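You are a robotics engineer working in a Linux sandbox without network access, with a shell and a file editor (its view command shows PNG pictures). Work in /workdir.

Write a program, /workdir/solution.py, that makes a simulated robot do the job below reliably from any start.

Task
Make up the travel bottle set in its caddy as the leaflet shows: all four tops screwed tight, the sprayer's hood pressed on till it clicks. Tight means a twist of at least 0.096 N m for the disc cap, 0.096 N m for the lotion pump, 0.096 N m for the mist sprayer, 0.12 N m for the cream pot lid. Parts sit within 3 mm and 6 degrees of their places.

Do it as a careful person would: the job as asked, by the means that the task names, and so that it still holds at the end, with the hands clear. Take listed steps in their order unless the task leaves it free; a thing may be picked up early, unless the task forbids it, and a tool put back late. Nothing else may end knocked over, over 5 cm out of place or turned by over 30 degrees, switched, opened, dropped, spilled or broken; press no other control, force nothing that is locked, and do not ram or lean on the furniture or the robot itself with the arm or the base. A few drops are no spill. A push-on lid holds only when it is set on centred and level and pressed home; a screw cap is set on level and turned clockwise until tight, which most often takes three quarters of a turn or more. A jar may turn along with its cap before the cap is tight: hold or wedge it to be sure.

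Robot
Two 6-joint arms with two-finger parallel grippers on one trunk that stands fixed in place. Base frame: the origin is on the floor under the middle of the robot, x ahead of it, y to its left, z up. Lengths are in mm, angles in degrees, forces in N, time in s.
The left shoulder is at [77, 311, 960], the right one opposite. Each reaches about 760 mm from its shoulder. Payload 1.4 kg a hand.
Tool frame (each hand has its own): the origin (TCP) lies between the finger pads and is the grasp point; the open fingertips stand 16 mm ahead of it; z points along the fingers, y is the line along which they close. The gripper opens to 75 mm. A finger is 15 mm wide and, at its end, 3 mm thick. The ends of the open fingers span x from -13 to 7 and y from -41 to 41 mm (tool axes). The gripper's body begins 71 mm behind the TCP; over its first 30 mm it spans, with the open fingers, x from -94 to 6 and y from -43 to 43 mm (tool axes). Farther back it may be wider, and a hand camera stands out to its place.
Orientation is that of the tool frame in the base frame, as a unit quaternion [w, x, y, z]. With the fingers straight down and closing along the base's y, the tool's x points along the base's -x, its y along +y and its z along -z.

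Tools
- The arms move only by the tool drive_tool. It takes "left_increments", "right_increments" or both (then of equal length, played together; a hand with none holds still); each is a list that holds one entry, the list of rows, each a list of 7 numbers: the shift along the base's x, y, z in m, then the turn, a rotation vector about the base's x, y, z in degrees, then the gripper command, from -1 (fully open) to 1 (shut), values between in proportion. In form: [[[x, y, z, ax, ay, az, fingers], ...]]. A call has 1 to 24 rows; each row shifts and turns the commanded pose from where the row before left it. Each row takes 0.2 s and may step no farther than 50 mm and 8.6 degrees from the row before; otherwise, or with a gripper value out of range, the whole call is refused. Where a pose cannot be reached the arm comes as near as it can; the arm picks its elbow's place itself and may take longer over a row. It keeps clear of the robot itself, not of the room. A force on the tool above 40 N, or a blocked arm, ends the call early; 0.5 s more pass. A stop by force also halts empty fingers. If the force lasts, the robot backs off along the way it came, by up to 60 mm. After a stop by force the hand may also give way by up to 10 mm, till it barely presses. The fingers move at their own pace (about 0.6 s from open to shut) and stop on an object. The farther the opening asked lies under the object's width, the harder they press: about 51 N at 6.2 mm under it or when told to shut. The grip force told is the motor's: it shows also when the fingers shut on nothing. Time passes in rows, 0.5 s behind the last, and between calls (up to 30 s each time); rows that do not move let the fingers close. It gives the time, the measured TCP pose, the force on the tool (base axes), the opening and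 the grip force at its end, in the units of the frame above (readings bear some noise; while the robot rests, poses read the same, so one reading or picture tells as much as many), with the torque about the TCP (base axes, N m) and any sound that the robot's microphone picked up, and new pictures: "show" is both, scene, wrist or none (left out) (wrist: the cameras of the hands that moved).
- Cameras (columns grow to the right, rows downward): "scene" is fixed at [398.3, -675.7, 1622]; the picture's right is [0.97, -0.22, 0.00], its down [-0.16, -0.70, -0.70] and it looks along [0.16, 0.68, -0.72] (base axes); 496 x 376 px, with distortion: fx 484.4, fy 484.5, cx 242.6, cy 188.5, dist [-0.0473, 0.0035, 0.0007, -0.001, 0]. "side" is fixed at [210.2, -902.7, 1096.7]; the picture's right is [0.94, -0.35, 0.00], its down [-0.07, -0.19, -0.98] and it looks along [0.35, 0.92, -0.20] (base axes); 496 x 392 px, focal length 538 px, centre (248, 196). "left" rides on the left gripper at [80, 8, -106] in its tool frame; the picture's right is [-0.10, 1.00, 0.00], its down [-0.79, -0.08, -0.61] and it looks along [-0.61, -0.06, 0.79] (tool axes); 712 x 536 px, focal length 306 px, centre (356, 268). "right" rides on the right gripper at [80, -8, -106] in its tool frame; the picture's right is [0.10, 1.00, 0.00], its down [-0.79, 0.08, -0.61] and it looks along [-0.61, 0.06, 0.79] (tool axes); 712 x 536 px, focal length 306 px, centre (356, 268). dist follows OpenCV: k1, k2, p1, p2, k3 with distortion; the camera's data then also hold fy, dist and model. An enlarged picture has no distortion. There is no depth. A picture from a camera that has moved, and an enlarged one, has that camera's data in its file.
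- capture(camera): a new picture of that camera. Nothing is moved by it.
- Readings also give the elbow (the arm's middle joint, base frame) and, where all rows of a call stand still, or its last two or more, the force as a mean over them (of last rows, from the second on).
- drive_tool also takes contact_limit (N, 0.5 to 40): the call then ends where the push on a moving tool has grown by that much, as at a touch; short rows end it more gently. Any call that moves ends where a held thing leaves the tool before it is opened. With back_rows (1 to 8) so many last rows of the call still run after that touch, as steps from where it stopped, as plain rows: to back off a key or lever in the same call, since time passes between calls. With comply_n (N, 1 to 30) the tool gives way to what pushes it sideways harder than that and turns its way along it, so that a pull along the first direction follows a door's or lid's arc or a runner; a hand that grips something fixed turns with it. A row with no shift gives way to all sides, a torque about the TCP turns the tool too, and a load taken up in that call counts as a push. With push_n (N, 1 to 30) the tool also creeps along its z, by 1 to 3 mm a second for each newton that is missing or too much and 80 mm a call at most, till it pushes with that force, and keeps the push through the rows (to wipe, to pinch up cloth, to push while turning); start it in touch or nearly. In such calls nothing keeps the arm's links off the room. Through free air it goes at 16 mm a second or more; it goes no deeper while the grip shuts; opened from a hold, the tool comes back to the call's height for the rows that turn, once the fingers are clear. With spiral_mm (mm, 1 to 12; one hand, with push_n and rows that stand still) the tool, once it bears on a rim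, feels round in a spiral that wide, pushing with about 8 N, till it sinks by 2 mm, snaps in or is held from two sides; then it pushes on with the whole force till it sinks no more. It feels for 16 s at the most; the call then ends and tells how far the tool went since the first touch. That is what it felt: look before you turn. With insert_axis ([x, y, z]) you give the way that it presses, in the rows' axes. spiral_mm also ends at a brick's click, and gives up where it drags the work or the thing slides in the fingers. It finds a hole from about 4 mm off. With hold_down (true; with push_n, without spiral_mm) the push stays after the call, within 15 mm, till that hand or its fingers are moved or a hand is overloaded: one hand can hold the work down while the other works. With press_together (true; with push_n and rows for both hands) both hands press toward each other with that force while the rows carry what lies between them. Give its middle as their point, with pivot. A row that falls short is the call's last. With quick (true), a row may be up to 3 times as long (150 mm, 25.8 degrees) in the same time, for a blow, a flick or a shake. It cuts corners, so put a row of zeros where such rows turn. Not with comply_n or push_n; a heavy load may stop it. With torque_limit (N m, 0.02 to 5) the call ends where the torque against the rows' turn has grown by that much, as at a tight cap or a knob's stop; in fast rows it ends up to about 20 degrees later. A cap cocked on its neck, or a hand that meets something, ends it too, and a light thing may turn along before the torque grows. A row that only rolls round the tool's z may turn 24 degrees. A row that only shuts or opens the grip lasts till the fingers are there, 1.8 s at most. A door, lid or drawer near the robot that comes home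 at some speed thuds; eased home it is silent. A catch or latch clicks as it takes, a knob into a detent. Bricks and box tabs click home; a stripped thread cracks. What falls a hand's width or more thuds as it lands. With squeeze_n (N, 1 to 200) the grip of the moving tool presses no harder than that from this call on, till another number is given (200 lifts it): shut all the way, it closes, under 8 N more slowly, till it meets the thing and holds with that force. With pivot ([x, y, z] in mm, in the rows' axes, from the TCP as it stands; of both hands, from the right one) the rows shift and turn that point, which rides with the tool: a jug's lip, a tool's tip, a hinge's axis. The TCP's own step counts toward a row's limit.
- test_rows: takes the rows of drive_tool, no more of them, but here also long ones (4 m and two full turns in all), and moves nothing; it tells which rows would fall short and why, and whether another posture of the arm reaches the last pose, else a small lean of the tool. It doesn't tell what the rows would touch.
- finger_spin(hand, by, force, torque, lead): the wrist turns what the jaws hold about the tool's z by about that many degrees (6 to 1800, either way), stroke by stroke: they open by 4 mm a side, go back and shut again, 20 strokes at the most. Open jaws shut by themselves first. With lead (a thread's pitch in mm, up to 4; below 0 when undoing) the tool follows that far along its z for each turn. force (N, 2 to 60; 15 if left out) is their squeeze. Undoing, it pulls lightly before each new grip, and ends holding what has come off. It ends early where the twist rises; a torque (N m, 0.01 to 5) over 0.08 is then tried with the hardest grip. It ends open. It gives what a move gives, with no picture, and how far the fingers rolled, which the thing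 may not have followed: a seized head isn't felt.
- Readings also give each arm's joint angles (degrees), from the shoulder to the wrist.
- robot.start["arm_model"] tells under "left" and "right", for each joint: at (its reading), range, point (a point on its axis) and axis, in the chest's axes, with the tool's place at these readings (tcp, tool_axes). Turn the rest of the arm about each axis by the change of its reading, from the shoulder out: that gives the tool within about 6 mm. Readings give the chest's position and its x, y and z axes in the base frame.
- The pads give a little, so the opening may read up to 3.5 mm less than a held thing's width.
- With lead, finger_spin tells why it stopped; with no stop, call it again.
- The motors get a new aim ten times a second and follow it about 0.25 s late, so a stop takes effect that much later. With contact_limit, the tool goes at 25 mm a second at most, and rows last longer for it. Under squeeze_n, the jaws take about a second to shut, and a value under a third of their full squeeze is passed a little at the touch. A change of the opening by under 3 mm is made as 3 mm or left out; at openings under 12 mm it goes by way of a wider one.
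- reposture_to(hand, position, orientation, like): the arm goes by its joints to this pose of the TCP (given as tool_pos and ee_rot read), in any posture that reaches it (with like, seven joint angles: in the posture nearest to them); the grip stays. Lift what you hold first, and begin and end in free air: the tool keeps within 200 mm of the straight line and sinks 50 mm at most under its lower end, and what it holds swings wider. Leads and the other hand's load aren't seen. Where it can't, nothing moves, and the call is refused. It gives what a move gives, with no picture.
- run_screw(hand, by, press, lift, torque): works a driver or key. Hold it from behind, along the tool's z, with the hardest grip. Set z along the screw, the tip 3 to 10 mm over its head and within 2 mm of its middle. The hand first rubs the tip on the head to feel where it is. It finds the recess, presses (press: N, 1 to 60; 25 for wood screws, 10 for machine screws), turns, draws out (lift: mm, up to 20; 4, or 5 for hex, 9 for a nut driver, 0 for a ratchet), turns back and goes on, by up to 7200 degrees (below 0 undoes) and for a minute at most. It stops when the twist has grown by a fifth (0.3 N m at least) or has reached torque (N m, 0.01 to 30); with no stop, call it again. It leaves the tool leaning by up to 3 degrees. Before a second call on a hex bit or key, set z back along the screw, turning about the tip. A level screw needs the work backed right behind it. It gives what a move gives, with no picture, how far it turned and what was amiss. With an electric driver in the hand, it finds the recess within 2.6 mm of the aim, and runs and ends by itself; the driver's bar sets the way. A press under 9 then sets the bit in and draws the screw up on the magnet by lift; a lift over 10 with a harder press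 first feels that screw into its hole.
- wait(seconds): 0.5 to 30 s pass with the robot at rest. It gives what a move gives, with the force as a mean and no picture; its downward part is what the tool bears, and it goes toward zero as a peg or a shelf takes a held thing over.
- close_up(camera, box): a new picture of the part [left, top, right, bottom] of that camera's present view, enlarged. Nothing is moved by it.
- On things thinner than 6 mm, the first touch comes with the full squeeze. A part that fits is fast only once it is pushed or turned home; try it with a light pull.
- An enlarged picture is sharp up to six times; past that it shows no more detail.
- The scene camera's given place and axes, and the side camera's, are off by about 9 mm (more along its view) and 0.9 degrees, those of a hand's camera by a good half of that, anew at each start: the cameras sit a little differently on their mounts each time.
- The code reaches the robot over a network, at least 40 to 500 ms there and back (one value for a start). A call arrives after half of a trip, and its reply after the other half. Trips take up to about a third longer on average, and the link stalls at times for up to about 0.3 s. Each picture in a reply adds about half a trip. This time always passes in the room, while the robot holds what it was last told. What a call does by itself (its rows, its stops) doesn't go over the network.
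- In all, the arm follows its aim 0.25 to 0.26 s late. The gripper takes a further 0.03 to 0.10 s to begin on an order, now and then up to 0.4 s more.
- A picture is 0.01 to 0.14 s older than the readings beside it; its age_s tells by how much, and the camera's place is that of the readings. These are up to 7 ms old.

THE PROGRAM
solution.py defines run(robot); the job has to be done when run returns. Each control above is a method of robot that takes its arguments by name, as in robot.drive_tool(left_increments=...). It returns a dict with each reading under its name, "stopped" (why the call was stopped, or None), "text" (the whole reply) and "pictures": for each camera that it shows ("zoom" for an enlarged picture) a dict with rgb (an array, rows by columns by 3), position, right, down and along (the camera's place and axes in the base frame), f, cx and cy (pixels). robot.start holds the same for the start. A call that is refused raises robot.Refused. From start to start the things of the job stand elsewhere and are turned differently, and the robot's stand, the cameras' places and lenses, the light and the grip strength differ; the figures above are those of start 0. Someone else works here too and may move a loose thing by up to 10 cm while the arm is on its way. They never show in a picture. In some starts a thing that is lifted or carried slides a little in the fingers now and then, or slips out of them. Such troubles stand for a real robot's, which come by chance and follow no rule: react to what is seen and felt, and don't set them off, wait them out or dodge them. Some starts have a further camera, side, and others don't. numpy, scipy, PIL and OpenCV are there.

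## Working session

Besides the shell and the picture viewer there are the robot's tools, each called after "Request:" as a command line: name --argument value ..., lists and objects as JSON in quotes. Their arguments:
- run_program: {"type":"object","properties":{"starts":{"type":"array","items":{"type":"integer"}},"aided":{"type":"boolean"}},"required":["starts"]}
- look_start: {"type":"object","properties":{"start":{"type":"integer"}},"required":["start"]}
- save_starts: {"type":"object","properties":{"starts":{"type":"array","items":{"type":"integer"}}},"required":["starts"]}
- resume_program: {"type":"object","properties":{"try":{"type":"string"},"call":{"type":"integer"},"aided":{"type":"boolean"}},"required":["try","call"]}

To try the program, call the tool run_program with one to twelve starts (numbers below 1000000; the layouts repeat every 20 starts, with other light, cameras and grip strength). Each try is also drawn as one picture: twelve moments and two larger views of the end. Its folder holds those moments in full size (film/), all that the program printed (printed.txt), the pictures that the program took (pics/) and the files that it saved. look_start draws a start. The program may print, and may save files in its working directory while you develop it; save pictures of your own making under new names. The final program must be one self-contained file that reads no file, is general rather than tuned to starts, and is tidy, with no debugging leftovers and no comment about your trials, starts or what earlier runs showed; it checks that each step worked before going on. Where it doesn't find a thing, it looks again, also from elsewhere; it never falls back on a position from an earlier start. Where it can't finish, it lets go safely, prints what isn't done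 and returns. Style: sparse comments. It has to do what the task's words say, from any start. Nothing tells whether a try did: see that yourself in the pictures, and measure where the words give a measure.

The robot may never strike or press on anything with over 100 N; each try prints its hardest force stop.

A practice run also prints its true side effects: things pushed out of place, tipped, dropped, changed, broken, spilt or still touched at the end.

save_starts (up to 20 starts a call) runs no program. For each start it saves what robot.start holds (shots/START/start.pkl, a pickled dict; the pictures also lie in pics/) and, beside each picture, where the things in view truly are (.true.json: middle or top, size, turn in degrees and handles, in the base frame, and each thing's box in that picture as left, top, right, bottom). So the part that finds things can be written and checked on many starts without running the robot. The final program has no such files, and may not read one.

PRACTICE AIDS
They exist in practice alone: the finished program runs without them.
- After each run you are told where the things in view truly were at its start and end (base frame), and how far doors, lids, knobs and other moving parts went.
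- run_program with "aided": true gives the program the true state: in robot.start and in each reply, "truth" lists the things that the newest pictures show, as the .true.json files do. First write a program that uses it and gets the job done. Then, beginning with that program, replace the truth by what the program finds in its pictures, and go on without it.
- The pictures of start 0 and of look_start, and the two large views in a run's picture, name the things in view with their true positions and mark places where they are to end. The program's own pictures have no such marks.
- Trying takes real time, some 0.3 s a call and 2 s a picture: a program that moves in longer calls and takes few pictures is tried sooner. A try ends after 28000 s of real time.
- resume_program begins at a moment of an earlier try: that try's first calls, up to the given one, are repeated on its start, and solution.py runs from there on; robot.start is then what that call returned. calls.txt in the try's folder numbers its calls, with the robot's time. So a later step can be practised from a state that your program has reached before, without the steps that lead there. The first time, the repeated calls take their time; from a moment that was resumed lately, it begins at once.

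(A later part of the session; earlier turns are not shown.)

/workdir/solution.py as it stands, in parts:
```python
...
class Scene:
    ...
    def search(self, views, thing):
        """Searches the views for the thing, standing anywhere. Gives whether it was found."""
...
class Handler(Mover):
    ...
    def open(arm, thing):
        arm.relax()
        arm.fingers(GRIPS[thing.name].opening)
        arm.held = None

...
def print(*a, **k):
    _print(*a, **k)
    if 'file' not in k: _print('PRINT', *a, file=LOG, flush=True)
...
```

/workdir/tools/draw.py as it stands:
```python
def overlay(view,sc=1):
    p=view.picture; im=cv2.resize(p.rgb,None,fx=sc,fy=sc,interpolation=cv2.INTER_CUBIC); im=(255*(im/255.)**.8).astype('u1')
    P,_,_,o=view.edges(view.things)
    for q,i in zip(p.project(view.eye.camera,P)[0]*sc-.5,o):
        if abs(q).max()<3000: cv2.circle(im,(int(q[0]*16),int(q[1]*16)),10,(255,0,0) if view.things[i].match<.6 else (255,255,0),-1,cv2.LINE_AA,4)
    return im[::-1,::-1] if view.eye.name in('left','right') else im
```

Request:
run_program --starts '[60,61,62,63,64,65,66,67,68,69]' --aided true

```text
start 60: the program ran to its end; ended at 1747 s after 1029 calls; force stops 0; side effects: none; picture: runs/027_start60/film.png
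truly, at the start (base frame, mm): green refill bottle middle [500.0, 235.0, 792.0], turned -90.0 degrees; orange refill bottle middle [500.0, 160.0, 792.0], turned -90.0 degrees; blue refill bottle middle [500.0, 85.0, 792.0], turned -90.0 degrees; pink cream pot middle [500.0, 5.0, 773.0], turned -90.0 degrees; disc cap middle [490.0, -75.0, 760.0], turned -90.0 degrees; lotion pump middle [656.0, -110.0, 803.0], turned -90.0 degrees; mist sprayer middle [660.0, -185.0, 802.0], turned -90.0 degrees; sprayer hood middle [555.0, -185.0, 761.0], turned 180.0 degrees; cream pot lid middle [480.0, -160.0, 756.0], turned -90.0 degrees; bottle caddy middle [655.0, 110.0, 765.0], turned -90.0 degrees; grey work board middle [575.0, 25.0, 777.0], turned -90.0 degrees
truly, at the end (base frame, mm): green refill bottle middle [655.0, 208.0, 798.0], turned -92.0 degrees; orange refill bottle middle [653.0, 144.0, 798.0], turned -94.0 degrees; blue refill bottle middle [651.0, 80.0, 798.0], turned -92.0 degrees; pink cream pot middle [649.0, 14.0, 779.0], turned -94.0 degrees; disc cap middle [655.0, 208.0, 843.0], turned -38.0 degrees; lotion pump middle [650.0, 144.0, 820.0], turned -86.0 degrees; mist sprayer middle [651.0, 80.0, 819.0], turned -47.0 degrees; sprayer hood middle [651.0, 80.0, 861.0], turned -172.0 degrees; cream pot lid middle [649.0, 14.0, 803.0], turned -44.0 degrees; hair towel middle [576.0, 576.0, 763.0], its own corners [[556.0, 567.0, 745.0], [682.0, 479.0, 748.0], [667.0, 660.0, 745.0], [465.0, 712.0, 745.0]], 33% lying open; bottle caddy middle [652.0, 112.0, 765.0], turned -92.0 degrees
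The set is made up.

start 61: the program ran to its end; ended at 1584 s after 1019 calls; force stops 0; side effects: none; picture: runs/027_start61/film.png
truly, at the start (base frame, mm): green refill bottle middle [500.0, 235.0, 792.0], turned -90.0 degrees; orange refill bottle middle [500.0, 160.0, 792.0], turned -90.0 degrees; blue refill bottle middle [500.0, 85.0, 792.0], turned -90.0 degrees; pink cream pot middle [500.0, 5.0, 773.0], turned -90.0 degrees; disc cap middle [490.0, -75.0, 760.0], turned -90.0 degrees; lotion pump middle [656.0, -110.0, 803.0], turned -90.0 degrees; mist sprayer middle [660.0, -185.0, 802.0], turned -90.0 degrees; sprayer hood middle [555.0, -185.0, 761.0], turned 180.0 degrees; cream pot lid middle [480.0, -160.0, 756.0], turned -90.0 degrees; grey work board middle [575.0, 25.0, 777.0], turned -90.0 degrees; bottle caddy middle [655.0, 110.0, 765.0], turned -90.0 degrees
truly, at the end (base frame, mm): green refill bottle middle [654.0, 209.0, 798.0], turned -92.0 degrees; orange refill bottle middle [654.0, 145.0, 798.0], turned -92.0 degrees; blue refill bottle middle [652.0, 81.0, 798.0], turned -91.0 degrees; pink cream pot middle [652.0, 15.0, 779.0], turned -93.0 degrees; disc cap middle [654.0, 209.0, 843.0], turned -51.0 degrees; lotion pump middle [651.0, 145.0, 820.0], turned -91.0 degrees; mist sprayer middle [652.0, 81.0, 819.0], turned -48.0 degrees; sprayer hood middle [652.0, 81.0, 861.0], turned -121.0 degrees; cream pot lid middle [652.0, 15.0, 803.0], turned -89.0 degrees; hair towel middle [576.0, 576.0, 763.0], its own corners [[556.0, 567.0, 745.0], [682.0, 479.0, 748.0], [667.0, 660.0, 745.0], [465.0, 712.0, 745.0]], 33% lying open; bottle caddy middle [653.0, 113.0, 765.0], turned -91.0 degrees
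The set is made up.

start 62: the program ran to its end; ended at 2053 s after 1059 calls; force stops 0; side effects: none; picture: runs/027_start62/film.png
truly, at the start (base frame, mm): green refill bottle middle [500.0, 235.0, 792.0], turned -90.0 degrees; orange refill bottle middle [500.0, 160.0, 792.0], turned -90.0 degrees; blue refill bottle middle [500.0, 85.0, 792.0], turned -90.0 degrees; pink cream pot middle [500.0, 5.0, 773.0], turned -90.0 degrees; disc cap middle [490.0, -75.0, 760.0], turned -90.0 degrees; lotion pump middle [656.0, -110.0, 803.0], turned -90.0 degrees; mist sprayer middle [660.0, -185.0, 802.0], turned -90.0 degrees; sprayer hood middle [555.0, -185.0, 761.0], turned 180.0 degrees; cream pot lid middle [480.0, -160.0, 756.0], turned -90.0 degrees; grey work board middle [575.0, 25.0, 777.0], turned -90.0 degrees; bottle caddy middle [655.0, 110.0, 765.0], turned -90.0 degrees
truly, at the end (base frame, mm): green refill bottle middle [656.0, 210.0, 798.0], turned -92.0 degrees; orange refill bottle middle [655.0, 146.0, 798.0], turned -94.0 degrees; blue refill bottle middle [652.0, 82.0, 798.0], turned -92.0 degrees; pink cream pot middle [651.0, 16.0, 779.0], turned -94.0 degrees; disc cap middle [656.0, 210.0, 843.0], turned -50.0 degrees; lotion pump middle [651.0, 146.0, 820.0], turned -93.0 degrees; mist sprayer middle [652.0, 82.0, 819.0], turned -56.0 degrees; sprayer hood middle [652.0, 82.0, 861.0], turned -130.0 degrees; cream pot lid middle [651.0, 16.0, 803.0], turned -87.0 degrees; hair towel middle [576.0, 576.0, 763.0], its own corners [[556.0, 567.0, 745.0], [682.0, 479.0, 748.0], [667.0, 660.0, 745.0], [465.0, 712.0, 745.0]], 33% lying open
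The set is made up.

start 63: the program ran to its end; ended at 1801 s after 1127 calls; force stops 0; side effects: none; picture: runs/027_start63/film.png
truly, at the start (base frame, mm): green refill bottle middle [500.0, 235.0, 792.0], turned -90.0 degrees; orange refill bottle middle [500.0, 160.0, 792.0], turned -90.0 degrees; blue refill bottle middle [500.0, 85.0, 792.0], turned -90.0 degrees; pink cream pot middle [500.0, 5.0, 773.0], turned -90.0 degrees; disc cap middle [490.0, -75.0, 760.0], turned -90.0 degrees; lotion pump middle [656.0, -110.0, 803.0], turned -90.0 degrees; mist sprayer middle [660.0, -185.0, 802.0], turned -90.0 degrees; sprayer hood middle [555.0, -185.0, 761.0], turned 180.0 degrees; cream pot lid middle [480.0, -160.0, 756.0], turned -90.0 degrees; grey work board middle [575.0, 25.0, 777.0], turned -90.0 degrees; hair towel middle [576.0, 576.0, 763.0], its own corners [[556.0, 567.0, 745.0], [682.0, 479.0, 748.0], [667.0, 660.0, 745.0], [465.0, 712.0, 745.0]], 33% lying open
truly, at the end (base frame, mm): green refill bottle middle [659.0, 209.0, 798.0], turned -93.0 degrees; orange refill bottle middle [657.0, 144.0, 798.0], turned -92.0 degrees; blue refill bottle middle [654.0, 80.0, 798.0], turned -93.0 degrees; pink cream pot middle [651.0, 14.0, 779.0], turned -94.0 degrees; disc cap middle [659.0, 209.0, 843.0], turned -57.0 degrees; lotion pump middle [653.0, 144.0, 820.0], turned -94.0 degrees; mist sprayer middle [654.0, 80.0, 819.0], turned -48.0 degrees; sprayer hood middle [654.0, 80.0, 861.0], turned -176.0 degrees; cream pot lid middle [651.0, 14.0, 803.0], turned -66.0 degrees; hair towel middle [576.0, 576.0, 763.0], its own corners [[556.0, 567.0, 745.0], [682.0, 479.0, 748.0], [667.0, 660.0, 745.0],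 [465.0, 712.0, 745.0]], 33% lying open; bottle caddy middle [656.0, 112.0, 765.0], turned -93.0 degrees
The set is made up.

start 64: the program ran to its end; ended at 1774 s after 1047 calls; force stops 0; side effects: none; picture: runs/027_start64/film.png
truly, at the start (base frame, mm): green refill bottle middle [500.0, 235.0, 792.0], turned -90.0 degrees; orange refill bottle middle [500.0, 160.0, 792.0], turned -90.0 degrees; blue refill bottle middle [500.0, 85.0, 792.0], turned -90.0 degrees; pink cream pot middle [500.0, 5.0, 773.0], turned -90.0 degrees; disc cap middle [490.0, -75.0, 760.0], turned -90.0 degrees; lotion pump middle [656.0, -110.0, 803.0], turned -90.0 degrees; mist sprayer middle [660.0, -185.0, 802.0], turned -90.0 degrees; sprayer hood middle [555.0, -185.0, 761.0], turned 180.0 degrees; cream pot lid middle [480.0, -160.0, 756.0], turned -90.0 degrees; grey work board middle [575.0, 25.0, 777.0], turned -90.0 degrees; bottle caddy middle [655.0, 110.0, 765.0], turned -90.0 degrees
truly, at the end (base frame, mm): green refill bottle middle [661.0, 207.0, 798.0], turned -93.0 degrees; orange refill bottle middle [658.0, 143.0, 798.0], turned -95.0 degrees; blue refill bottle middle [655.0, 78.0, 798.0], turned -93.0 degrees; pink cream pot middle [650.0, 13.0, 779.0], turned -96.0 degrees; disc cap middle [661.0, 207.0, 843.0], turned -58.0 degrees; lotion pump middle [654.0, 143.0, 820.0], turned -94.0 degrees; mist sprayer middle [655.0, 78.0, 819.0], turned -53.0 degrees; sprayer hood middle [655.0, 78.0, 861.0], turned -171.0 degrees; cream pot lid middle [650.0, 13.0, 803.0], turned -98.0 degrees; hair towel middle [576.0, 576.0, 763.0], its own corners [[556.0, 567.0, 745.0], [682.0, 479.0, 748.0], [667.0, 660.0, 745.0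], [465.0, 712.0, 745.0]], 33% lying open; bottle caddy middle [656.0, 111.0, 765.0], turned -93.0 degrees
The set is made up.

start 65: the program ran to its end; ended at 1769 s after 1069 calls; force stops 0; side effects: none; picture: runs/027_start65/film.png
truly, at the start (base frame, mm): green refill bottle middle [500.0, 235.0, 792.0], turned -90.0 degrees; orange refill bottle middle [500.0, 160.0, 792.0], turned -90.0 degrees; blue refill bottle middle [500.0, 85.0, 792.0], turned -90.0 degrees; pink cream pot middle [500.0, 5.0, 773.0], turned -90.0 degrees; disc cap middle [490.0, -75.0, 760.0], turned -90.0 degrees; lotion pump middle [656.0, -110.0, 803.0], turned -90.0 degrees; mist sprayer middle [660.0, -185.0, 802.0], turned -90.0 degrees; sprayer hood middle [555.0, -185.0, 761.0], turned 180.0 degrees; cream pot lid middle [480.0, -160.0, 756.0], turned -90.0 degrees; grey work board middle [575.0, 25.0, 777.0], turned -90.0 degrees; bottle caddy middle [655.0, 110.0, 765.0], turned -90.0 degrees
truly, at the end (base frame, mm): green refill bottle middle [656.0, 208.0, 798.0], turned -92.0 degrees; orange refill bottle middle [653.0, 145.0, 798.0], turned -95.0 degrees; blue refill bottle middle [650.0, 81.0, 798.0], turned -93.0 degrees; pink cream pot middle [647.0, 15.0, 779.0], turned -95.0 degrees; disc cap middle [656.0, 208.0, 843.0], turned -53.0 degrees; lotion pump middle [649.0, 145.0, 820.0], turned -95.0 degrees; mist sprayer middle [650.0, 81.0, 819.0], turned -51.0 degrees; sprayer hood middle [650.0, 81.0, 861.0], turned -169.0 degrees; cream pot lid middle [647.0, 15.0, 803.0], turned -91.0 degrees; hair towel middle [576.0, 576.0, 763.0], its own corners [[556.0, 567.0, 745.0], [682.0, 479.0, 748.0], [667.0, 660.0, 745.0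], [465.0, 712.0, 745.0]], 33% lying open
The set is made up.

start 66: the program ran to its end; ended at 2013 s after 1081 calls; force stops 0; side effects: none; picture: runs/027_start66/film.png
truly, at the start (base frame, mm): green refill bottle middle [500.0, 235.0, 792.0], turned -90.0 degrees; orange refill bottle middle [500.0, 160.0, 792.0], turned -90.0 degrees; blue refill bottle middle [500.0, 85.0, 792.0], turned -90.0 degrees; pink cream pot middle [500.0, 5.0, 773.0], turned -90.0 degrees; disc cap middle [490.0, -75.0, 760.0], turned -90.0 degrees; lotion pump middle [656.0, -110.0, 803.0], turned -90.0 degrees; mist sprayer middle [660.0, -185.0, 802.0], turned -90.0 degrees; sprayer hood middle [555.0, -185.0, 761.0], turned 180.0 degrees; cream pot lid middle [480.0, -160.0, 756.0], turned -90.0 degrees; hair towel middle [576.0, 576.0, 763.0], its own corners [[556.0, 567.0, 745.0], [682.0, 479.0, 748.0], [667.0, 660.0, 745.0], [465.0, 712.0, 745.0]], 33% lying open
truly, at the end (base frame, mm): green refill bottle middle [656.0, 210.0, 798.0], turned -93.0 degrees; orange refill bottle middle [655.0, 146.0, 798.0], turned -93.0 degrees; blue refill bottle middle [655.0, 82.0, 798.0], turned -91.0 degrees; pink cream pot middle [653.0, 16.0, 779.0], turned -93.0 degrees; disc cap middle [656.0, 210.0, 843.0], turned -50.0 degrees; lotion pump middle [652.0, 146.0, 820.0], turned -88.0 degrees; mist sprayer middle [655.0, 82.0, 819.0], turned -59.0 degrees; sprayer hood middle [655.0, 82.0, 861.0], turned -119.0 degrees; cream pot lid middle [653.0, 16.0, 803.0], turned -86.0 degrees; hair towel middle [576.0, 576.0, 763.0], its own corners [[556.0, 567.0, 745.0], [682.0, 479.0, 748.0], [667.0, 660.0, 745.0], [465.0, 712.0, 745.0]],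 33% lying open; bottle caddy middle [655.0, 114.0, 765.0], turned -91.0 degrees
The set is made up.

start 67: the program ran to its end; ended at 1792 s after 1035 calls; force stops 0; side effects: none; picture: runs/027_start67/film.png
truly, at the start (base frame, mm): green refill bottle middle [500.0, 235.0, 792.0], turned -90.0 degrees; orange refill bottle middle [500.0, 160.0, 792.0], turned -90.0 degrees; blue refill bottle middle [500.0, 85.0, 792.0], turned -90.0 degrees; pink cream pot middle [500.0, 5.0, 773.0], turned -90.0 degrees; disc cap middle [490.0, -75.0, 760.0], turned -90.0 degrees; lotion pump middle [656.0, -110.0, 803.0], turned -90.0 degrees; mist sprayer middle [660.0, -185.0, 802.0], turned -90.0 degrees; sprayer hood middle [555.0, -185.0, 761.0], turned 180.0 degrees; cream pot lid middle [480.0, -160.0, 756.0], turned -90.0 degrees; hair towel middle [576.0, 576.0, 763.0], its own corners [[556.0, 567.0, 745.0], [682.0, 479.0, 748.0], [667.0, 660.0, 745.0], [465.0, 712.0, 745.0]], 33% lying open
truly, at the end (base frame, mm): green refill bottle middle [657.0, 207.0, 798.0], turned -93.0 degrees; orange refill bottle middle [656.0, 143.0, 798.0], turned -94.0 degrees; blue refill bottle middle [655.0, 79.0, 798.0], turned -91.0 degrees; pink cream pot middle [653.0, 13.0, 779.0], turned -93.0 degrees; disc cap middle [657.0, 207.0, 843.0], turned -56.0 degrees; lotion pump middle [652.0, 144.0, 820.0], turned -93.0 degrees; mist sprayer middle [655.0, 79.0, 819.0], turned -28.0 degrees; sprayer hood middle [655.0, 79.0, 861.0], turned -159.0 degrees; cream pot lid middle [653.0, 13.0, 803.0], turned -52.0 degrees; hair towel middle [576.0, 576.0, 763.0], its own corners [[556.0, 567.0, 745.0], [682.0, 479.0, 748.0], [667.0,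 660.0, 745.0], [465.0, 712.0, 745.0]], 33% lying open; bottle caddy middle [655.0, 111.0, 765.0], turned -91.0 degrees
The set is made up.

start 68: the program ran to its end; ended at 1704 s after 1041 calls; force stops 0; side effects: none; picture: runs/027_start68/film.png
truly, at the start (base frame, mm): green refill bottle middle [500.0, 235.0, 792.0], turned -90.0 degrees; orange refill bottle middle [500.0, 160.0, 792.0], turned -90.0 degrees; blue refill bottle middle [500.0, 85.0, 792.0], turned -90.0 degrees; pink cream pot middle [500.0, 5.0, 773.0], turned -90.0 degrees; disc cap middle [490.0, -75.0, 760.0], turned -90.0 degrees; lotion pump middle [656.0, -110.0, 803.0], turned -90.0 degrees; mist sprayer middle [660.0, -185.0, 802.0], turned -90.0 degrees; sprayer hood middle [555.0, -185.0, 761.0], turned 180.0 degrees; cream pot lid middle [480.0, -160.0, 756.0], turned -90.0 degrees; grey work board middle [575.0, 25.0, 777.0], turned -90.0 degrees; bottle caddy middle [655.0, 110.0, 765.0], turned -90.0 degrees
truly, at the end (base frame, mm): green refill bottle middle [655.0, 208.0, 798.0], turned -91.0 degrees; orange refill bottle middle [654.0, 144.0, 798.0], turned -93.0 degrees; blue refill bottle middle [652.0, 80.0, 798.0], turned -91.0 degrees; pink cream pot middle [652.0, 14.0, 779.0], turned -93.0 degrees; disc cap middle [655.0, 208.0, 843.0], turned -54.0 degrees; lotion pump middle [650.0, 145.0, 820.0], turned -98.0 degrees; mist sprayer middle [652.0, 80.0, 819.0], turned -47.0 degrees; sprayer hood middle [652.0, 80.0, 861.0], turned 163.0 degrees; cream pot lid middle [652.0, 14.0, 803.0], turned -44.0 degrees; hair towel middle [576.0, 576.0, 763.0], its own corners [[556.0, 567.0, 745.0], [682.0, 479.0, 748.0], [667.0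, 660.0, 745.0], [465.0, 712.0, 745.0]], 33% lying open
The set is made up.

start 69: the program ran to its end; ended at 1664 s after 1040 calls; force stops 0; side effects: none; picture: runs/027_start69/film.png
truly, at the start (base frame, mm): green refill bottle middle [500.0, 235.0, 792.0], turned -90.0 degrees; orange refill bottle middle [500.0, 160.0, 792.0], turned -90.0 degrees; blue refill bottle middle [500.0, 85.0, 792.0], turned -90.0 degrees; pink cream pot middle [500.0, 5.0, 773.0], turned -90.0 degrees; disc cap middle [490.0, -75.0, 760.0], turned -90.0 degrees; lotion pump middle [656.0, -110.0, 803.0], turned -90.0 degrees; mist sprayer middle [660.0, -185.0, 802.0], turned -90.0 degrees; sprayer hood middle [555.0, -185.0, 761.0], turned 180.0 degrees; cream pot lid middle [480.0, -160.0, 756.0], turned -90.0 degrees; hair towel middle [576.0, 576.0, 763.0], its own corners [[556.0, 567.0, 745.0], [682.0, 479.0, 748.0], [667.0, 660.0, 745.0], [465.0, 712.0, 745.0]], 33% lying open
truly, at the end (base frame, mm): green refill bottle middle [658.0, 207.0, 798.0], turned -94.0 degrees; orange refill bottle middle [657.0, 143.0, 798.0], turned -93.0 degrees; blue refill bottle middle [656.0, 79.0, 798.0], turned -91.0 degrees; pink cream pot middle [654.0, 13.0, 779.0], turned -93.0 degrees; disc cap middle [658.0, 207.0, 843.0], turned -61.0 degrees; lotion pump middle [653.0, 144.0, 820.0], turned -93.0 degrees; mist sprayer middle [656.0, 79.0, 819.0], turned -35.0 degrees; sprayer hood middle [656.0, 79.0, 861.0], turned 178.0 degrees; cream pot lid middle [654.0, 13.0, 803.0], turned -93.0 degrees; hair towel middle [576.0, 576.0, 763.0], its own corners [[556.0, 567.0, 745.0], [682.0, 479.0, 748.0], [667.0, 660.0, 745.0], [465.0, 712.0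, 745.0]], 33% lying open
The set is made up.
```

```bash
cd /workdir; cp -r src /tmp/src_v8; cat tools/sm.sh; tools/sm.sh 027 "poor look|seen" | cut -c1-220 | head -150
```

```text
#!/bin/bash
# summary of a run: sm.sh NNN [extra regex]
for d in /workdir/runs/$1_start*; do echo "== $d $(tail -1 $d/calls.txt 2>/dev/null)"; grep -E "PRINT|TROUBLE|DROPPED|TIGHT|HOOD|stopped: [a-z]|Trouble:|Error|SLID${2:+|$2}" $d/log.txt | sed 's/np.float64//g; s/np.int64//g' | cut -c1-${W:-190}; done
== /workdir/runs/027_start60 1029 1747.2 s drive_tool
TROUBLE ['pot'] the pot is not where it was
TIGHT disc 1 607.5 height 77.2 caddy [652.09 107.25 748.04] -1.9387458827068373
TIGHT pump 1 691.5 height 77.3 caddy [651.85 107.55 748.04] -2.2165825808551034
TIGHT sprayer 1 690.0 height 76.7 caddy [651.6  108.   748.03] -2.0958996700153025
HOOD [-0.07 -0.09 17.3 ] 0.09905602537333263
TIGHT lid 1 679.5 height 40.7 caddy [651.84 109.37 748.02] -2.755321898479976
PRINT The set is made up.
== /workdir/runs/027_start61 1019 1584.0 s drive_tool
TIGHT disc 1 625.5 height 77.3 caddy [649.48 106.84 734.17] 0.03918631870180753
TIGHT pump 1 667.5 height 76.7 caddy [648.33 107.82 734.18] 0.2290907447652459
TIGHT sprayer 1 684.0 height 76.8 caddy [647.66 108.44 734.17] 0.008720053802419034
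HOOD [ 0.    0.16 17.39] 0.09913155001567396
TIGHT lid 1 715.5 height 40.4 caddy [649.73 110.73 734.18] 0.10124287439603231
PRINT The set is made up.
== /workdir/runs/027_start62 1059 2052.6 s drive_tool
TIGHT disc 1 622.5 height 76.5 caddy [631.98  97.09 713.95] 0.46379228965279284
TIGHT pump 1 664.5 height 77.0 caddy [632.5   97.63 713.95] 0.26480905676887134
TIGHT sprayer 1 713.0 height 76.7 caddy [631.15  98.38 713.95] -0.5357923474543672
TROUBLE ['hood'] the hood is not where it was
HOOD [ 0.02  0.14 17.33] 0.20839014395862682
TIGHT lid 1 711.0 height 40.6 caddy [633.61 100.86 713.93] -1.0683912307951038
PRINT The set is made up.
== /workdir/runs/027_start63 1127 1801.3 s drive_tool
SLID green [ 1.02 -0.15 -2.15 -0.09 -2.77 -0.07]
TIGHT disc 1 636.0 height 76.7 caddy [648.34 100.79 759.67] -0.4753960785389699
TIGHT pump 1 703.5 height 76.9 caddy [646.38 101.72 759.67] -1.295000687495143
TIGHT sprayer 1 676.5 height 76.8 caddy [646.62 101.88 759.67] -1.2609846010874581
TROUBLE ['hood'] the hood is not where it was
HOOD [-0.03  0.15 17.35] 0.1345381224700733
TIGHT lid 1 711.0 height 40.6 caddy [650.45 104.38 759.68] -2.5355832917082903
PRINT The set is made up.
== /workdir/runs/027_start64 1047 1773.8 s drive_tool
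TROUBLE ['disc'] the disc is not where it was
TIGHT disc 1 650.0 height 77.2 caddy [646.44 116.88 727.03] 0.5068056018341482
TIGHT pump 1 676.5 height 76.9 caddy [646.37 117.47 727.02] 0.12525070402997981
TIGHT sprayer 1 700.5 height 76.7 caddy [645.37 118.06 727.01] -0.5111349963372314
HOOD [-0.13  0.12 17.27] 0.22453502050226126
TIGHT lid 1 744.5 height 40.6 caddy [648.67 119.14 727.  ] -1.9722734788770107
PRINT The set is made up.
== /workdir/runs/027_start65 1069 1769.2 s drive_tool
   seen 5.5
TIGHT disc 1 627.0 height 76.8 caddy [658.72 107.43 732.33] -0.4498078385829335
TIGHT pump 1 705.0 height 76.8 caddy [656.84 107.91 732.33] -1.4133312004939493
TIGHT sprayer 1 707 height 76.7 caddy [656.63 108.32 732.32] -1.5226236926608505
HOOD [-0.01  0.12 17.26] 0.2737582361129093
TIGHT lid 1 717.5 height 40.3 caddy [657.21 109.92 732.32] -2.5545814615589046
PRINT The set is made up.
== /workdir/runs/027_start66 1081 2012.5 s drive_tool
TIGHT disc 1 621.0 height 77.0 caddy [655.38 119.   733.74] -0.635398727870694
TIGHT pump 1 697.5 height 76.8 caddy [654.26 119.77 733.74] -0.5022400162491971
TIGHT sprayer 1 712.5 height 76.8 caddy [652.89 120.87 733.73] -1.162568296112197
HOOD [-0.07  0.14 17.49] 0.23910180000197556
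TIGHT lid 1 711.0 height 40.7 caddy [657.67 124.78 733.72] -0.964560854418333
PRINT The set is made up.
== /workdir/runs/027_start67 1035 1791.7 s drive_tool
TIGHT disc 1 635 height 77.0 caddy [656.63 105.01 748.07] -0.31052551804559375
TIGHT pump 1 709.5 height 76.8 caddy [656.69 105.69 748.07] -0.43646727430135607
TIGHT sprayer 1 663.0 height 76.8 caddy [656.06 105.95 748.06] -0.6099615324786831
TROUBLE ['hood'] the hood is not where it was
HOOD [-0.    0.14 17.33] 0.2388212589350968
TIGHT lid 1 707.0 height 40.7 caddy [657.55 107.34 748.05] -1.2156420968591064
PRINT The set is made up.
== /workdir/runs/027_start68 1041 1704.1 s drive_tool
SLID pot [-0.01  0.06 -4.38  0.1  -0.92  0.19]
TIGHT disc 1 628.5 height 76.6 caddy [656.15  97.21 742.44] 0.29805801951976557
TIGHT pump 1 717.0 height 76.9 caddy [656.82  97.2  742.44] -0.11309533741283019
TIGHT sprayer 1 692.0 height 76.7 caddy [656.1   98.08 742.44] -0.278796096766015
HOOD [-0.08  0.12 17.29] 0.06990549981735636
TIGHT lid 1 684.0 height 40.7 caddy [657.02  99.74 742.43] -0.7829629228165244
PRINT The set is made up.
== /workdir/runs/027_start69 1040 1663.7 s drive_tool
TIGHT disc 1 639.0 height 77.0 caddy [674.61  95.31 719.33] -0.7219656642990294
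TIGHT pump 1 713.0 height 76.7 caddy [674.97  95.24 719.32] -0.765934368474084
TIGHT sprayer 1 675.0 height 76.8 caddy [673.93  95.76 719.32] -1.331227684734655
HOOD [-0.04  0.09 17.32] 0.11208112408222436
TIGHT lid 1 726.0 height 40.5 caddy [675.97  97.82 719.33] -1.4160629769996924
PRINT The set is made up.
```

```bash
cd /workdir; cat > tools/final.sh <<'E'
#!/bin/bash
# final build: src without the dev calls -> solution.py
cd /workdir; cat src/[a-h]_*.py | grep -vE '^\s*(say|save_state)\(' > solution.py; python tools/lint.py solution.py
E
chmod +x tools/final.sh
cat > tools/lint.py <<'E'
import ast,sys,re,builtins
src=open(sys.argv[1]).read(); tree=ast.parse(src)
for i,l in enumerate(src.split('\n'),1):
    if len(l)>120: print('long',i,len(l),l.strip()[:70])
    if re.search(r'\bsay\(|save_state|open\(.*[\'"]|truth|pickle',l): print('dev',i,l.strip())
loads=[n.id for n in ast.walk(tree) if isinstance(n,ast.Name) and isinstance(n.ctx,ast.Load)]
attrs=[n.attr for n in ast.walk(tree) if isinstance(n,ast.Attribute) and isinstance(n.ctx,ast.Load)]
for n in tree.body:
    names=[]
    if isinstance(n,(ast.Import,ast.ImportFrom)): names=[a.asname or a.name for a in n.names]
    elif isinstance(n,(ast.FunctionDef,ast.ClassDef)): names=[n.name]
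    elif isinstance(n,ast.Assign): names=[m.id for t in n.targets for m in ast.walk(t) if isinstance(m,ast.Name)]
    for k in names:
        if k not in loads and k!='run': print('unused global',k)
    if isinstance(n,ast.ClassDef):
        for m in n.body:
            if isinstance(m,ast.FunctionDef) and not m.name.startswith('__') and m.name not in attrs: print('unused method',n.name,m.name)
for k in {n.attr for n in ast.walk(tree) if isinstance(n,ast.Attribute) and isinstance(n.ctx,ast.Store)}-set(attrs): print('unused attr',k)
for f in ast.walk(tree):
    if isinstance(f,ast.FunctionDef):
        L={n.id for n in ast.walk(f) if isinstance(n,ast.Name) and isinstance(n.ctx,ast.Load)}
        S={n.id for n in ast.walk(f) if isinstance(n,ast.Name) and isinstance(n.ctx,ast.Store)}|{a.arg for a in f.args.args}
        for k in S-L-{'_','self'}: print('unused local',f.name,k)
import symtable
def undefined(t,top):
    for s in t.get_symbols():
        if s.is_global() and s.is_referenced() and s.get_name() not in top and not hasattr(builtins,s.get_name()): print('undefined',t.get_name(),s.get_name())
    for c in t.get_children(): undefined(c,top)
t=symtable.symtable(src,'s','exec'); undefined(t,{s.get_name() for s in t.get_symbols() if s.is_assigned() or s.is_imported() or s.is_namespace()})
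print(len(src.split('\n')),'lines',len(src),'bytes')
E
tools/final.sh; grep -l DROPPED runs/*/log.txt; grep -h -E "SLID" runs/02[2-7]*/log.txt | cut -c1-90
```

```text
long 213 121 colours = np.concatenate([[list(COLOURS).index(s.colour)] * len(skin[0
long 388 124 stalk = Solid(np.vstack([camera + grid((-8, 8), (-10, 10), (-25, -8)),
long 647 130 inner = np.clip(apply(inv(T), points), np.r_[margin - np.array(BOARD[:
long 869 126 return angles, np.array([UP, side, side, side, swing, R[:, 2]]), np.ar
long 1585 122 held, best = view.state(), (max(thing.match - 0.08 if thing.match > 0.
unused global lean_of
unused local learn expected
unused local learn expected
unused local review total
1970 lines 92861 bytes
runs/021_start0/log.txt
runs/025_start48/log.txt
SLID hood [-4.96 -0.    6.55 -0.27  2.91  0.34]
SLID hood [-1.45  0.35  1.05  0.2   2.43 -0.25]
SLID orange [ 1.68 -0.06  2.19 -0.64 -5.08 -0.28]
SLID hood [-0.74  0.36  1.66  0.02  3.22 -0.03]
SLID hood [-0.44 -0.26  2.01  0.06  2.21 -0.08]
SLID hood [-1.45  0.09  3.09 -0.1   3.71  0.12]
SLID hood [-3.89  0.57  2.71  0.1   1.55 -0.06]
SLID hood [-1.79 -0.08  1.7   0.15  1.58 -0.18]
SLID green [ 2.39 -0.1   2.52 -0.07 -2.93 -0.03]
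SLID orange [ 1.1   0.06  1.71 -0.36 -4.41  0.11]
SLID orange [ 2.38  0.14  1.52 -0.44  0.3  -0.41]
SLID hood [-0.66  0.42  2.01  0.29  3.58 -0.38]
SLID orange [ 1.71 -0.02  1.3  -0.19 -3.49 -0.05]
SLID orange [ 0.76 -0.06  1.74  0.09 -1.82  0.03]
SLID disc [-0.83 -0.24  2.32 -0.04  1.8   0.05]
SLID pump [-2.89 -0.05 -0.38 -0.04 -1.81 -0.37]
SLID hood [-3.1  -0.53  5.98  0.49  2.21 -0.13]
SLID hood [-0.07  0.14  0.62  0.12  2.83 -0.16]
SLID hood [-0.29  0.25  0.38  0.01  2.6  -0.02]
SLID hood [-0.9   0.03  0.75 -0.06  2.9   0.08]
SLID hood [-1.14  0.25  1.13  0.25  4.64 -0.32]
SLID pump [ 2.48 -0.07  0.4   0.03 -2.37 -0.46]
SLID sprayer [ 0.05  0.09  3.76  0.79  9.02 -0.32]
SLID hood [-6.1  -0.42  2.09  0.07 -0.19 -0.36]
SLID hood [ 1.37  0.11 -2.1  -0.47  0.68  0.46]
SLID orange [ 1.33 -0.04  3.63 -0.34 -6.71  0.2 ]
SLID blue [ 3.9   0.    3.52  0.19 -6.65  0.22]
SLID disc [-2.08 -0.06  2.2   0.    1.87 -0.  ]
SLID hood [-4.26 -0.63  5.92  0.82  2.53 -0.97]
SLID hood [-1.97  0.18  3.19  0.04 -1.18 -0.04]
SLID hood [-3.24 -0.48  6.59  0.22 -2.34 -0.25]
SLID orange [-0.02 -0.04 -2.34  0.   -1.17  0.2 ]
SLID pump [ 1.18 -0.31 -2.68 -0.48 -1.3   0.22]
SLID disc [ 0.38  0.16 -2.73 -0.38  0.31 -0.02]
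SLID pot [-0.13 -0.05 -3.44  0.03 -0.45  0.03]
SLID orange [ 0.39 -0.02 -2.43  0.02 -3.05  0.34]
SLID pot [ 0.09 -0.2  -3.92 -0.05 -0.56  0.04]
SLID green [-0.02 -0.02 -3.33  0.03 -2.05  0.08]
SLID green [ 1.02 -0.15 -2.15 -0.09 -2.77 -0.07]
SLID pot [-0.01  0.06 -4.38  0.1  -0.92  0.19]
```

```bash
cd /workdir; for r in 021_start0 025_start48; do echo "=== $r"; grep -n -B22 -A8 DROPPED runs/$r/log.txt | cut -c1-200; done; ls runs/025_start48 | head -30; grep -il "slip\|trouble" runs/025_start48/*.txt; ls runs | tr '\n' ' ' | cut -c1-3000
```

```text
=== 021_start0
132-#160 t=290 look left innov [ 0.03  0.12  0.11 -0.09  0.01 -0.11] all 0.79 board:0.96/98 pot:0.43/268 1.1s
133-#163 t=301 look right innov [ 0.44 -0.62  2.22 -0.39 -0.03  0.1 ] all 0.82 board:0.92/191 pot:0.54/268 0.9s
134-#165 t=304 look right innov [-0.33  1.11 -0.35  0.11  0.16  0.05] all 0.83 board:0.98/128 pot:0.53/269 0.9s
135-#167 t=308 look right innov [ 0.5   0.21  0.17 -0.16 -0.29  0.12] all 0.77 board:0.99/84 pot:0.50/299 0.8s
136-   review caddy 0.46/6.0 0.77/3673 block 0.66/5.5 0.91/844 green 0.08/5.0 0.88/828 orange 0.23/5.6 0.81/1027 blue 0.07/5.2 0.79/979 pot 0.61/5.6 0.55/1608 disc 0.70/5.9 0.93/678 lid 0.92/6.0 0.89/
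137-   review caddy 0.45/6.0 0.76/3666 block 0.66/5.5 0.91/844 green 0.08/5.0 0.88/828 orange 0.24/5.7 0.81/1032 blue 0.07/5.3 0.79/978 pot 0.62/5.6 0.54/1606 disc 0.70/5.9 0.93/678 lid 0.92/6.0 0.89/
138-PLAN pot left (np.float64(-31.9689810811868), 50) caddy [  0. -98.   6.]
139-#172 t=328 look left innov [-0.83 -0.78  0.48 -0.01  0.01 -0.16] all 0.86 board:0.95/87 pot:0.76/282[ 0.6  0.3 -0.   0.   0.  20.6] 1.7s
140-      pot est-true [0.7 0.5 0.4] lean 0.0/0 yaw -11/-101.0 [748.0, 799.0]
141-#174 t=332 look left innov [ 0.84  0.95 -0.29  0.05  0.06  0.02] all 0.87 board:0.94/71 pot:0.71/266[-0.1 -0.3 -0.   0.   0.  -0. ] 0.9s
142-      pot est-true [0.6 0.2 0.4] lean 0.0/0 yaw -11/-101.0 [748.0, 799.0]
143-#176 t=335 look left innov [-0.06  0.02 -0.15  0.   -0.01 -0.01] all 0.88 board:0.66/29 pot:0.80/265[ 0.1  0.4 -0.   0.   0.   0.3] 1.0s
144-      pot est-true [0.7 0.6 0.4] lean 0.0/0 yaw -11/-101.0 [748.0, 799.0]
145-      closed pot 41.2 [ 0.31 -0.37  0.26 -0.12 -0.14 -0.03]
146-#180 t=341 look left innov [-0.02  0.04 -0.59 -0.07  0.07 -0.02] all 0.91 board:1.00/24 pot:0.75/256[-0.1  0.  -0.6 -0.   0.1 -0. ] 1.0s
147-      pot est-true [ 0.8 -0.2 -0.4] lean 0.7/1 yaw -11/-101.0 [756.0, 808.0]
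148-      hold pot None match 0.75 -> 0.74 [ 0.21 -0.06 -0.19  0.07  0.26  0.41]
149-      hold pot 0 match 0.75 -> 0.75 [ 0.2  -0.02 -0.2  -0.08  0.22  0.39]
150-      hold pot 18 match 0.75 -> 0.75 [ 0.23 -0.11 -0.23  0.17  0.24  0.62]
151-      hold pot -18 match 0.75 -> 0.75 [ 0.2  -0.07 -0.2   0.07  0.21  0.51]
152-  #181 drive_tool stopped: stopped in row 4 (left hand): the held thing left the tool; the commanded pose is now the measured one {'stopped in row 4 (left hand)': 'the held thing left the tool; th
153-TROUBLE pot the left arm was stopped: stopped in row 4 (left hand): the held thing left the tool; the commanded pose is now the measured one
154:DROPPED pot
155-#186 t=356 look left innov [ 0.26  0.39  0.04  0.06 -0.03  0.09] all 0.81 board:0.99/191 1.1s
156-#188 t=359 look left innov [-0.16  0.16 -0.35  0.01  0.09  0.03] all 0.84 board:1.00/129 1.0s
157-#197 t=370 look left innov [-0.62 -0.03 -0.02 -0.08 -0.   -0.16] all 0.84 board:0.99/100 6.0s
158-#200 t=380 look right innov [ 0.24 -1.06  0.4  -0.18 -0.09  0.  ] all 0.87 board:0.94/191 1.1s
159-#202 t=383 look right innov [-0.47  0.27 -0.23  0.07  0.06  0.01] all 0.86 board:0.99/127 1.1s
160-#204 t=387 look right innov [-0.38  0.5  -0.02 -0.02 -0.08  0.15] all 0.82 board:0.98/86 1.2s
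161-   review caddy 0.47/5.8 0.77/3599 block 0.67/6.5 0.91/1019 green 0.15/5.7 0.85/1176 orange 0.22/5.7 0.79/1022 blue 0.01/4.0 0.84/581 disc 0.70/5.9 0.94/680 lid 0.91/5.9 0.86/862 hood 0.98/6.0 0.9
162-   search pot 4.00 [511.   1.   0.]
=== 025_start48
134-      sink -1.1 aim -1.1 [ 0.14 -0.28 -0.   -0.09 -0.15 -0.06] 2
135-      sink -1.9 aim -1.1 [-0.91 -0.12 -0.    0.07  0.46 -0.12] 3.5
136-   landed blue 0.1 0
137-#170 t=307 look left innov [-0.13  0.15 -0.41  0.06 -0.02  0.01] all 0.87 board:1.00/21 caddy:0.88/631[ 0.7  0.1 -0.   0.   0.   0.1] blue:0.82/182[ 0.7 -0.6 -0.1  0.  -0.   0.1] 1.1s
138-      caddy est-true [ 0.4  0.2 -0.1] lean 0.0/0 yaw 1/-90.0 [748.0, 782.0]
139-      blue est-true [0.6 0.5 0.3] lean 0.1/0 yaw 1/-90.0 [754.0, 843.0]
140-STATE blue call 170
141-PLAN pot left (np.float64(-0.20527800836160992), 56) caddy [  0. -98.   6.]
142-#173 t=313 look left innov [ 0.1  -0.06  0.13  0.12 -0.09 -0.06] all 0.84 board:0.94/48 pot:0.80/266[-0.3  0.6 -0.   0.   0.   0.3] 1.9s
143-      pot est-true [ 0.1 -0.   0.5] lean 0.0/0 yaw 0/-90.0 [748.0, 799.0]
144-#175 t=315 look left innov [ 0.49  0.38  0.29 -0.05  0.11  0.  ] all 0.89 board:0.87/67 pot:0.84/266[ 0.5 -0.2 -0.   0.   0.   0.3] 1.3s
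145-      pot est-true [ 0.6 -0.2  0.5] lean 0.0/0 yaw 0/-90.0 [748.0, 799.0]
146-#177 t=318 look left innov [-0.02 -0.24 -0.06 -0.07  0.07 -0.05] all 0.88 board:0.85/34 pot:0.92/171[ 0.2 -0.   0.   0.   0.  -0.2] 0.9s
147-      pot est-true [ 0.8 -0.2  0.5] lean 0.0/0 yaw 0/-90.0 [748.0, 799.0]
148-      closed pot 41.1 [ 0.54 -0.43  0.84  0.03 -0.04  0.01]
149-#182 t=326 look left innov [ 0.12  0.39 -0.67  0.07  0.04  0.03] all 0.85 board:0.96/25 pot:0.85/171[ 0.1  0.5 -0.5  0.1  0.2  0. ] 1.1s
150-      pot est-true [ 0.4 -0.1  0.4] lean 0.9/1 yaw 0/-90.0 [757.0, 808.0]
151-      hold pot 0.7 0 match 0.85 -> 0.85 0 [0.19 0.11 0.15 0.   0.18 0.  ]
152-      hold pot 6 0 match 0.85 -> 0.89 -0.15 [0.03 0.12 0.02 0.05 0.59 0.06]
153-      taken pot [0.19 0.11 0.15 0.   0.18 0.  ]
154-  #183 drive_tool stopped: stopped in row 4 (left hand): the held thing left the tool; the commanded pose is now the measured one {'stopped in row 4 (left hand)': 'the held thing left the tool; th
155-TROUBLE ['pot'] the left arm was stopped: stopped in row 4 (left hand): the held thing left the tool; the commanded pose is now the measured one
156:DROPPED pot
157-#194 t=344 look left innov [ 0.85 -0.18  0.84  0.14  0.04  0.07] all 0.81 board:1.00/190 hood:0.58/156 8.2s
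158-#198 t=351 look left innov [-0.21  0.12 -0.38  0.    0.09 -0.05] all 0.82 board:1.00/119 2.0s
159-#200 t=354 look left innov [-0.76 -0.86 -0.12 -0.12 -0.02 -0.14] all 0.83 board:1.00/80 1.3s
160-#203 t=364 look right innov [-0.05 -0.17  0.17 -0.1  -0.2  -0.01] all 0.88 board:0.97/172 3.6s
161-#205 t=369 look right innov [-0.64 -0.48 -0.36  0.2   0.08 -0.01] all 0.87 board:0.96/102 1.1s
162-#207 t=373 look right innov [ 0.33  0.48 -0.33  0.07  0.09  0.09] all 0.90 board:1.00/72 1.1s
163-   review caddy 0.51/6.0 0.77/3705 block 0.64/6.6 0.95/1047 green 0.18/5.7 0.86/1174 orange 0.31/5.7 0.83/1096 blue 0.08/4.7 0.87/789 disc 0.74/5.9 0.95/679 lid 0.92/5.9 0.90/865 hood 0.98/6.0 0.7
164-   search pot 3.62 [511.  13.   0.]
calls.pkl
calls.txt
film
film.png
log.txt
looks.pkl
ov
pics
printed.txt
solution.py
state_blue.pkl
state_disc.pkl
state_disc_on.pkl
state_green.pkl
state_hood.pkl
state_hood_on.pkl
state_lid.pkl
state_lid_on.pkl
state_orange.pkl
state_pot.pkl
state_pump.pkl
state_pump_on.pkl
state_sprayer.pkl
state_sprayer_on.pkl
runs/025_start48/log.txt
002_start0 003_start1 004_start0 005_start1 006_start0 006_start1 006_start15 006_start16 006_start2 006_start5 006_start8 006_start9 007_start2 008_start0 008_start1 009_start0 009_start1 009_start2 017_start7 018_start7 019_start7 020_start7 021_start0 021_start1 021_start2 021_start5 021_start6 021_start8 022_start1 022_start10 022_start11 022_start12 022_start13 022_start2 022_start3 022_start4 022_start6 022_start7 022_start8 022_start9 023_start0 023_start14 023_start15 023_start16 023_start17 023_start18 023_start19 023_start2 023_start3 023_start6 024_start20 024_start21 024_start25 024_start26 024_start28 024_start29 024_start31 024_start33 024_start37 024_start38 025_start40 025_start41 025_start42 025_start43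 025_start44 025_start45 025_start46 025_start47 025_start48 025_start58 026_start49 026_start50 026_start51 026_start52 026_start53 026_start54 026_start55 026_start56 026_start57 026_start59 027_start60 027_start61 027_start62 027_start63 027_start64 027_start65 027_start66 027_start67 027_start68 027_start69 
```

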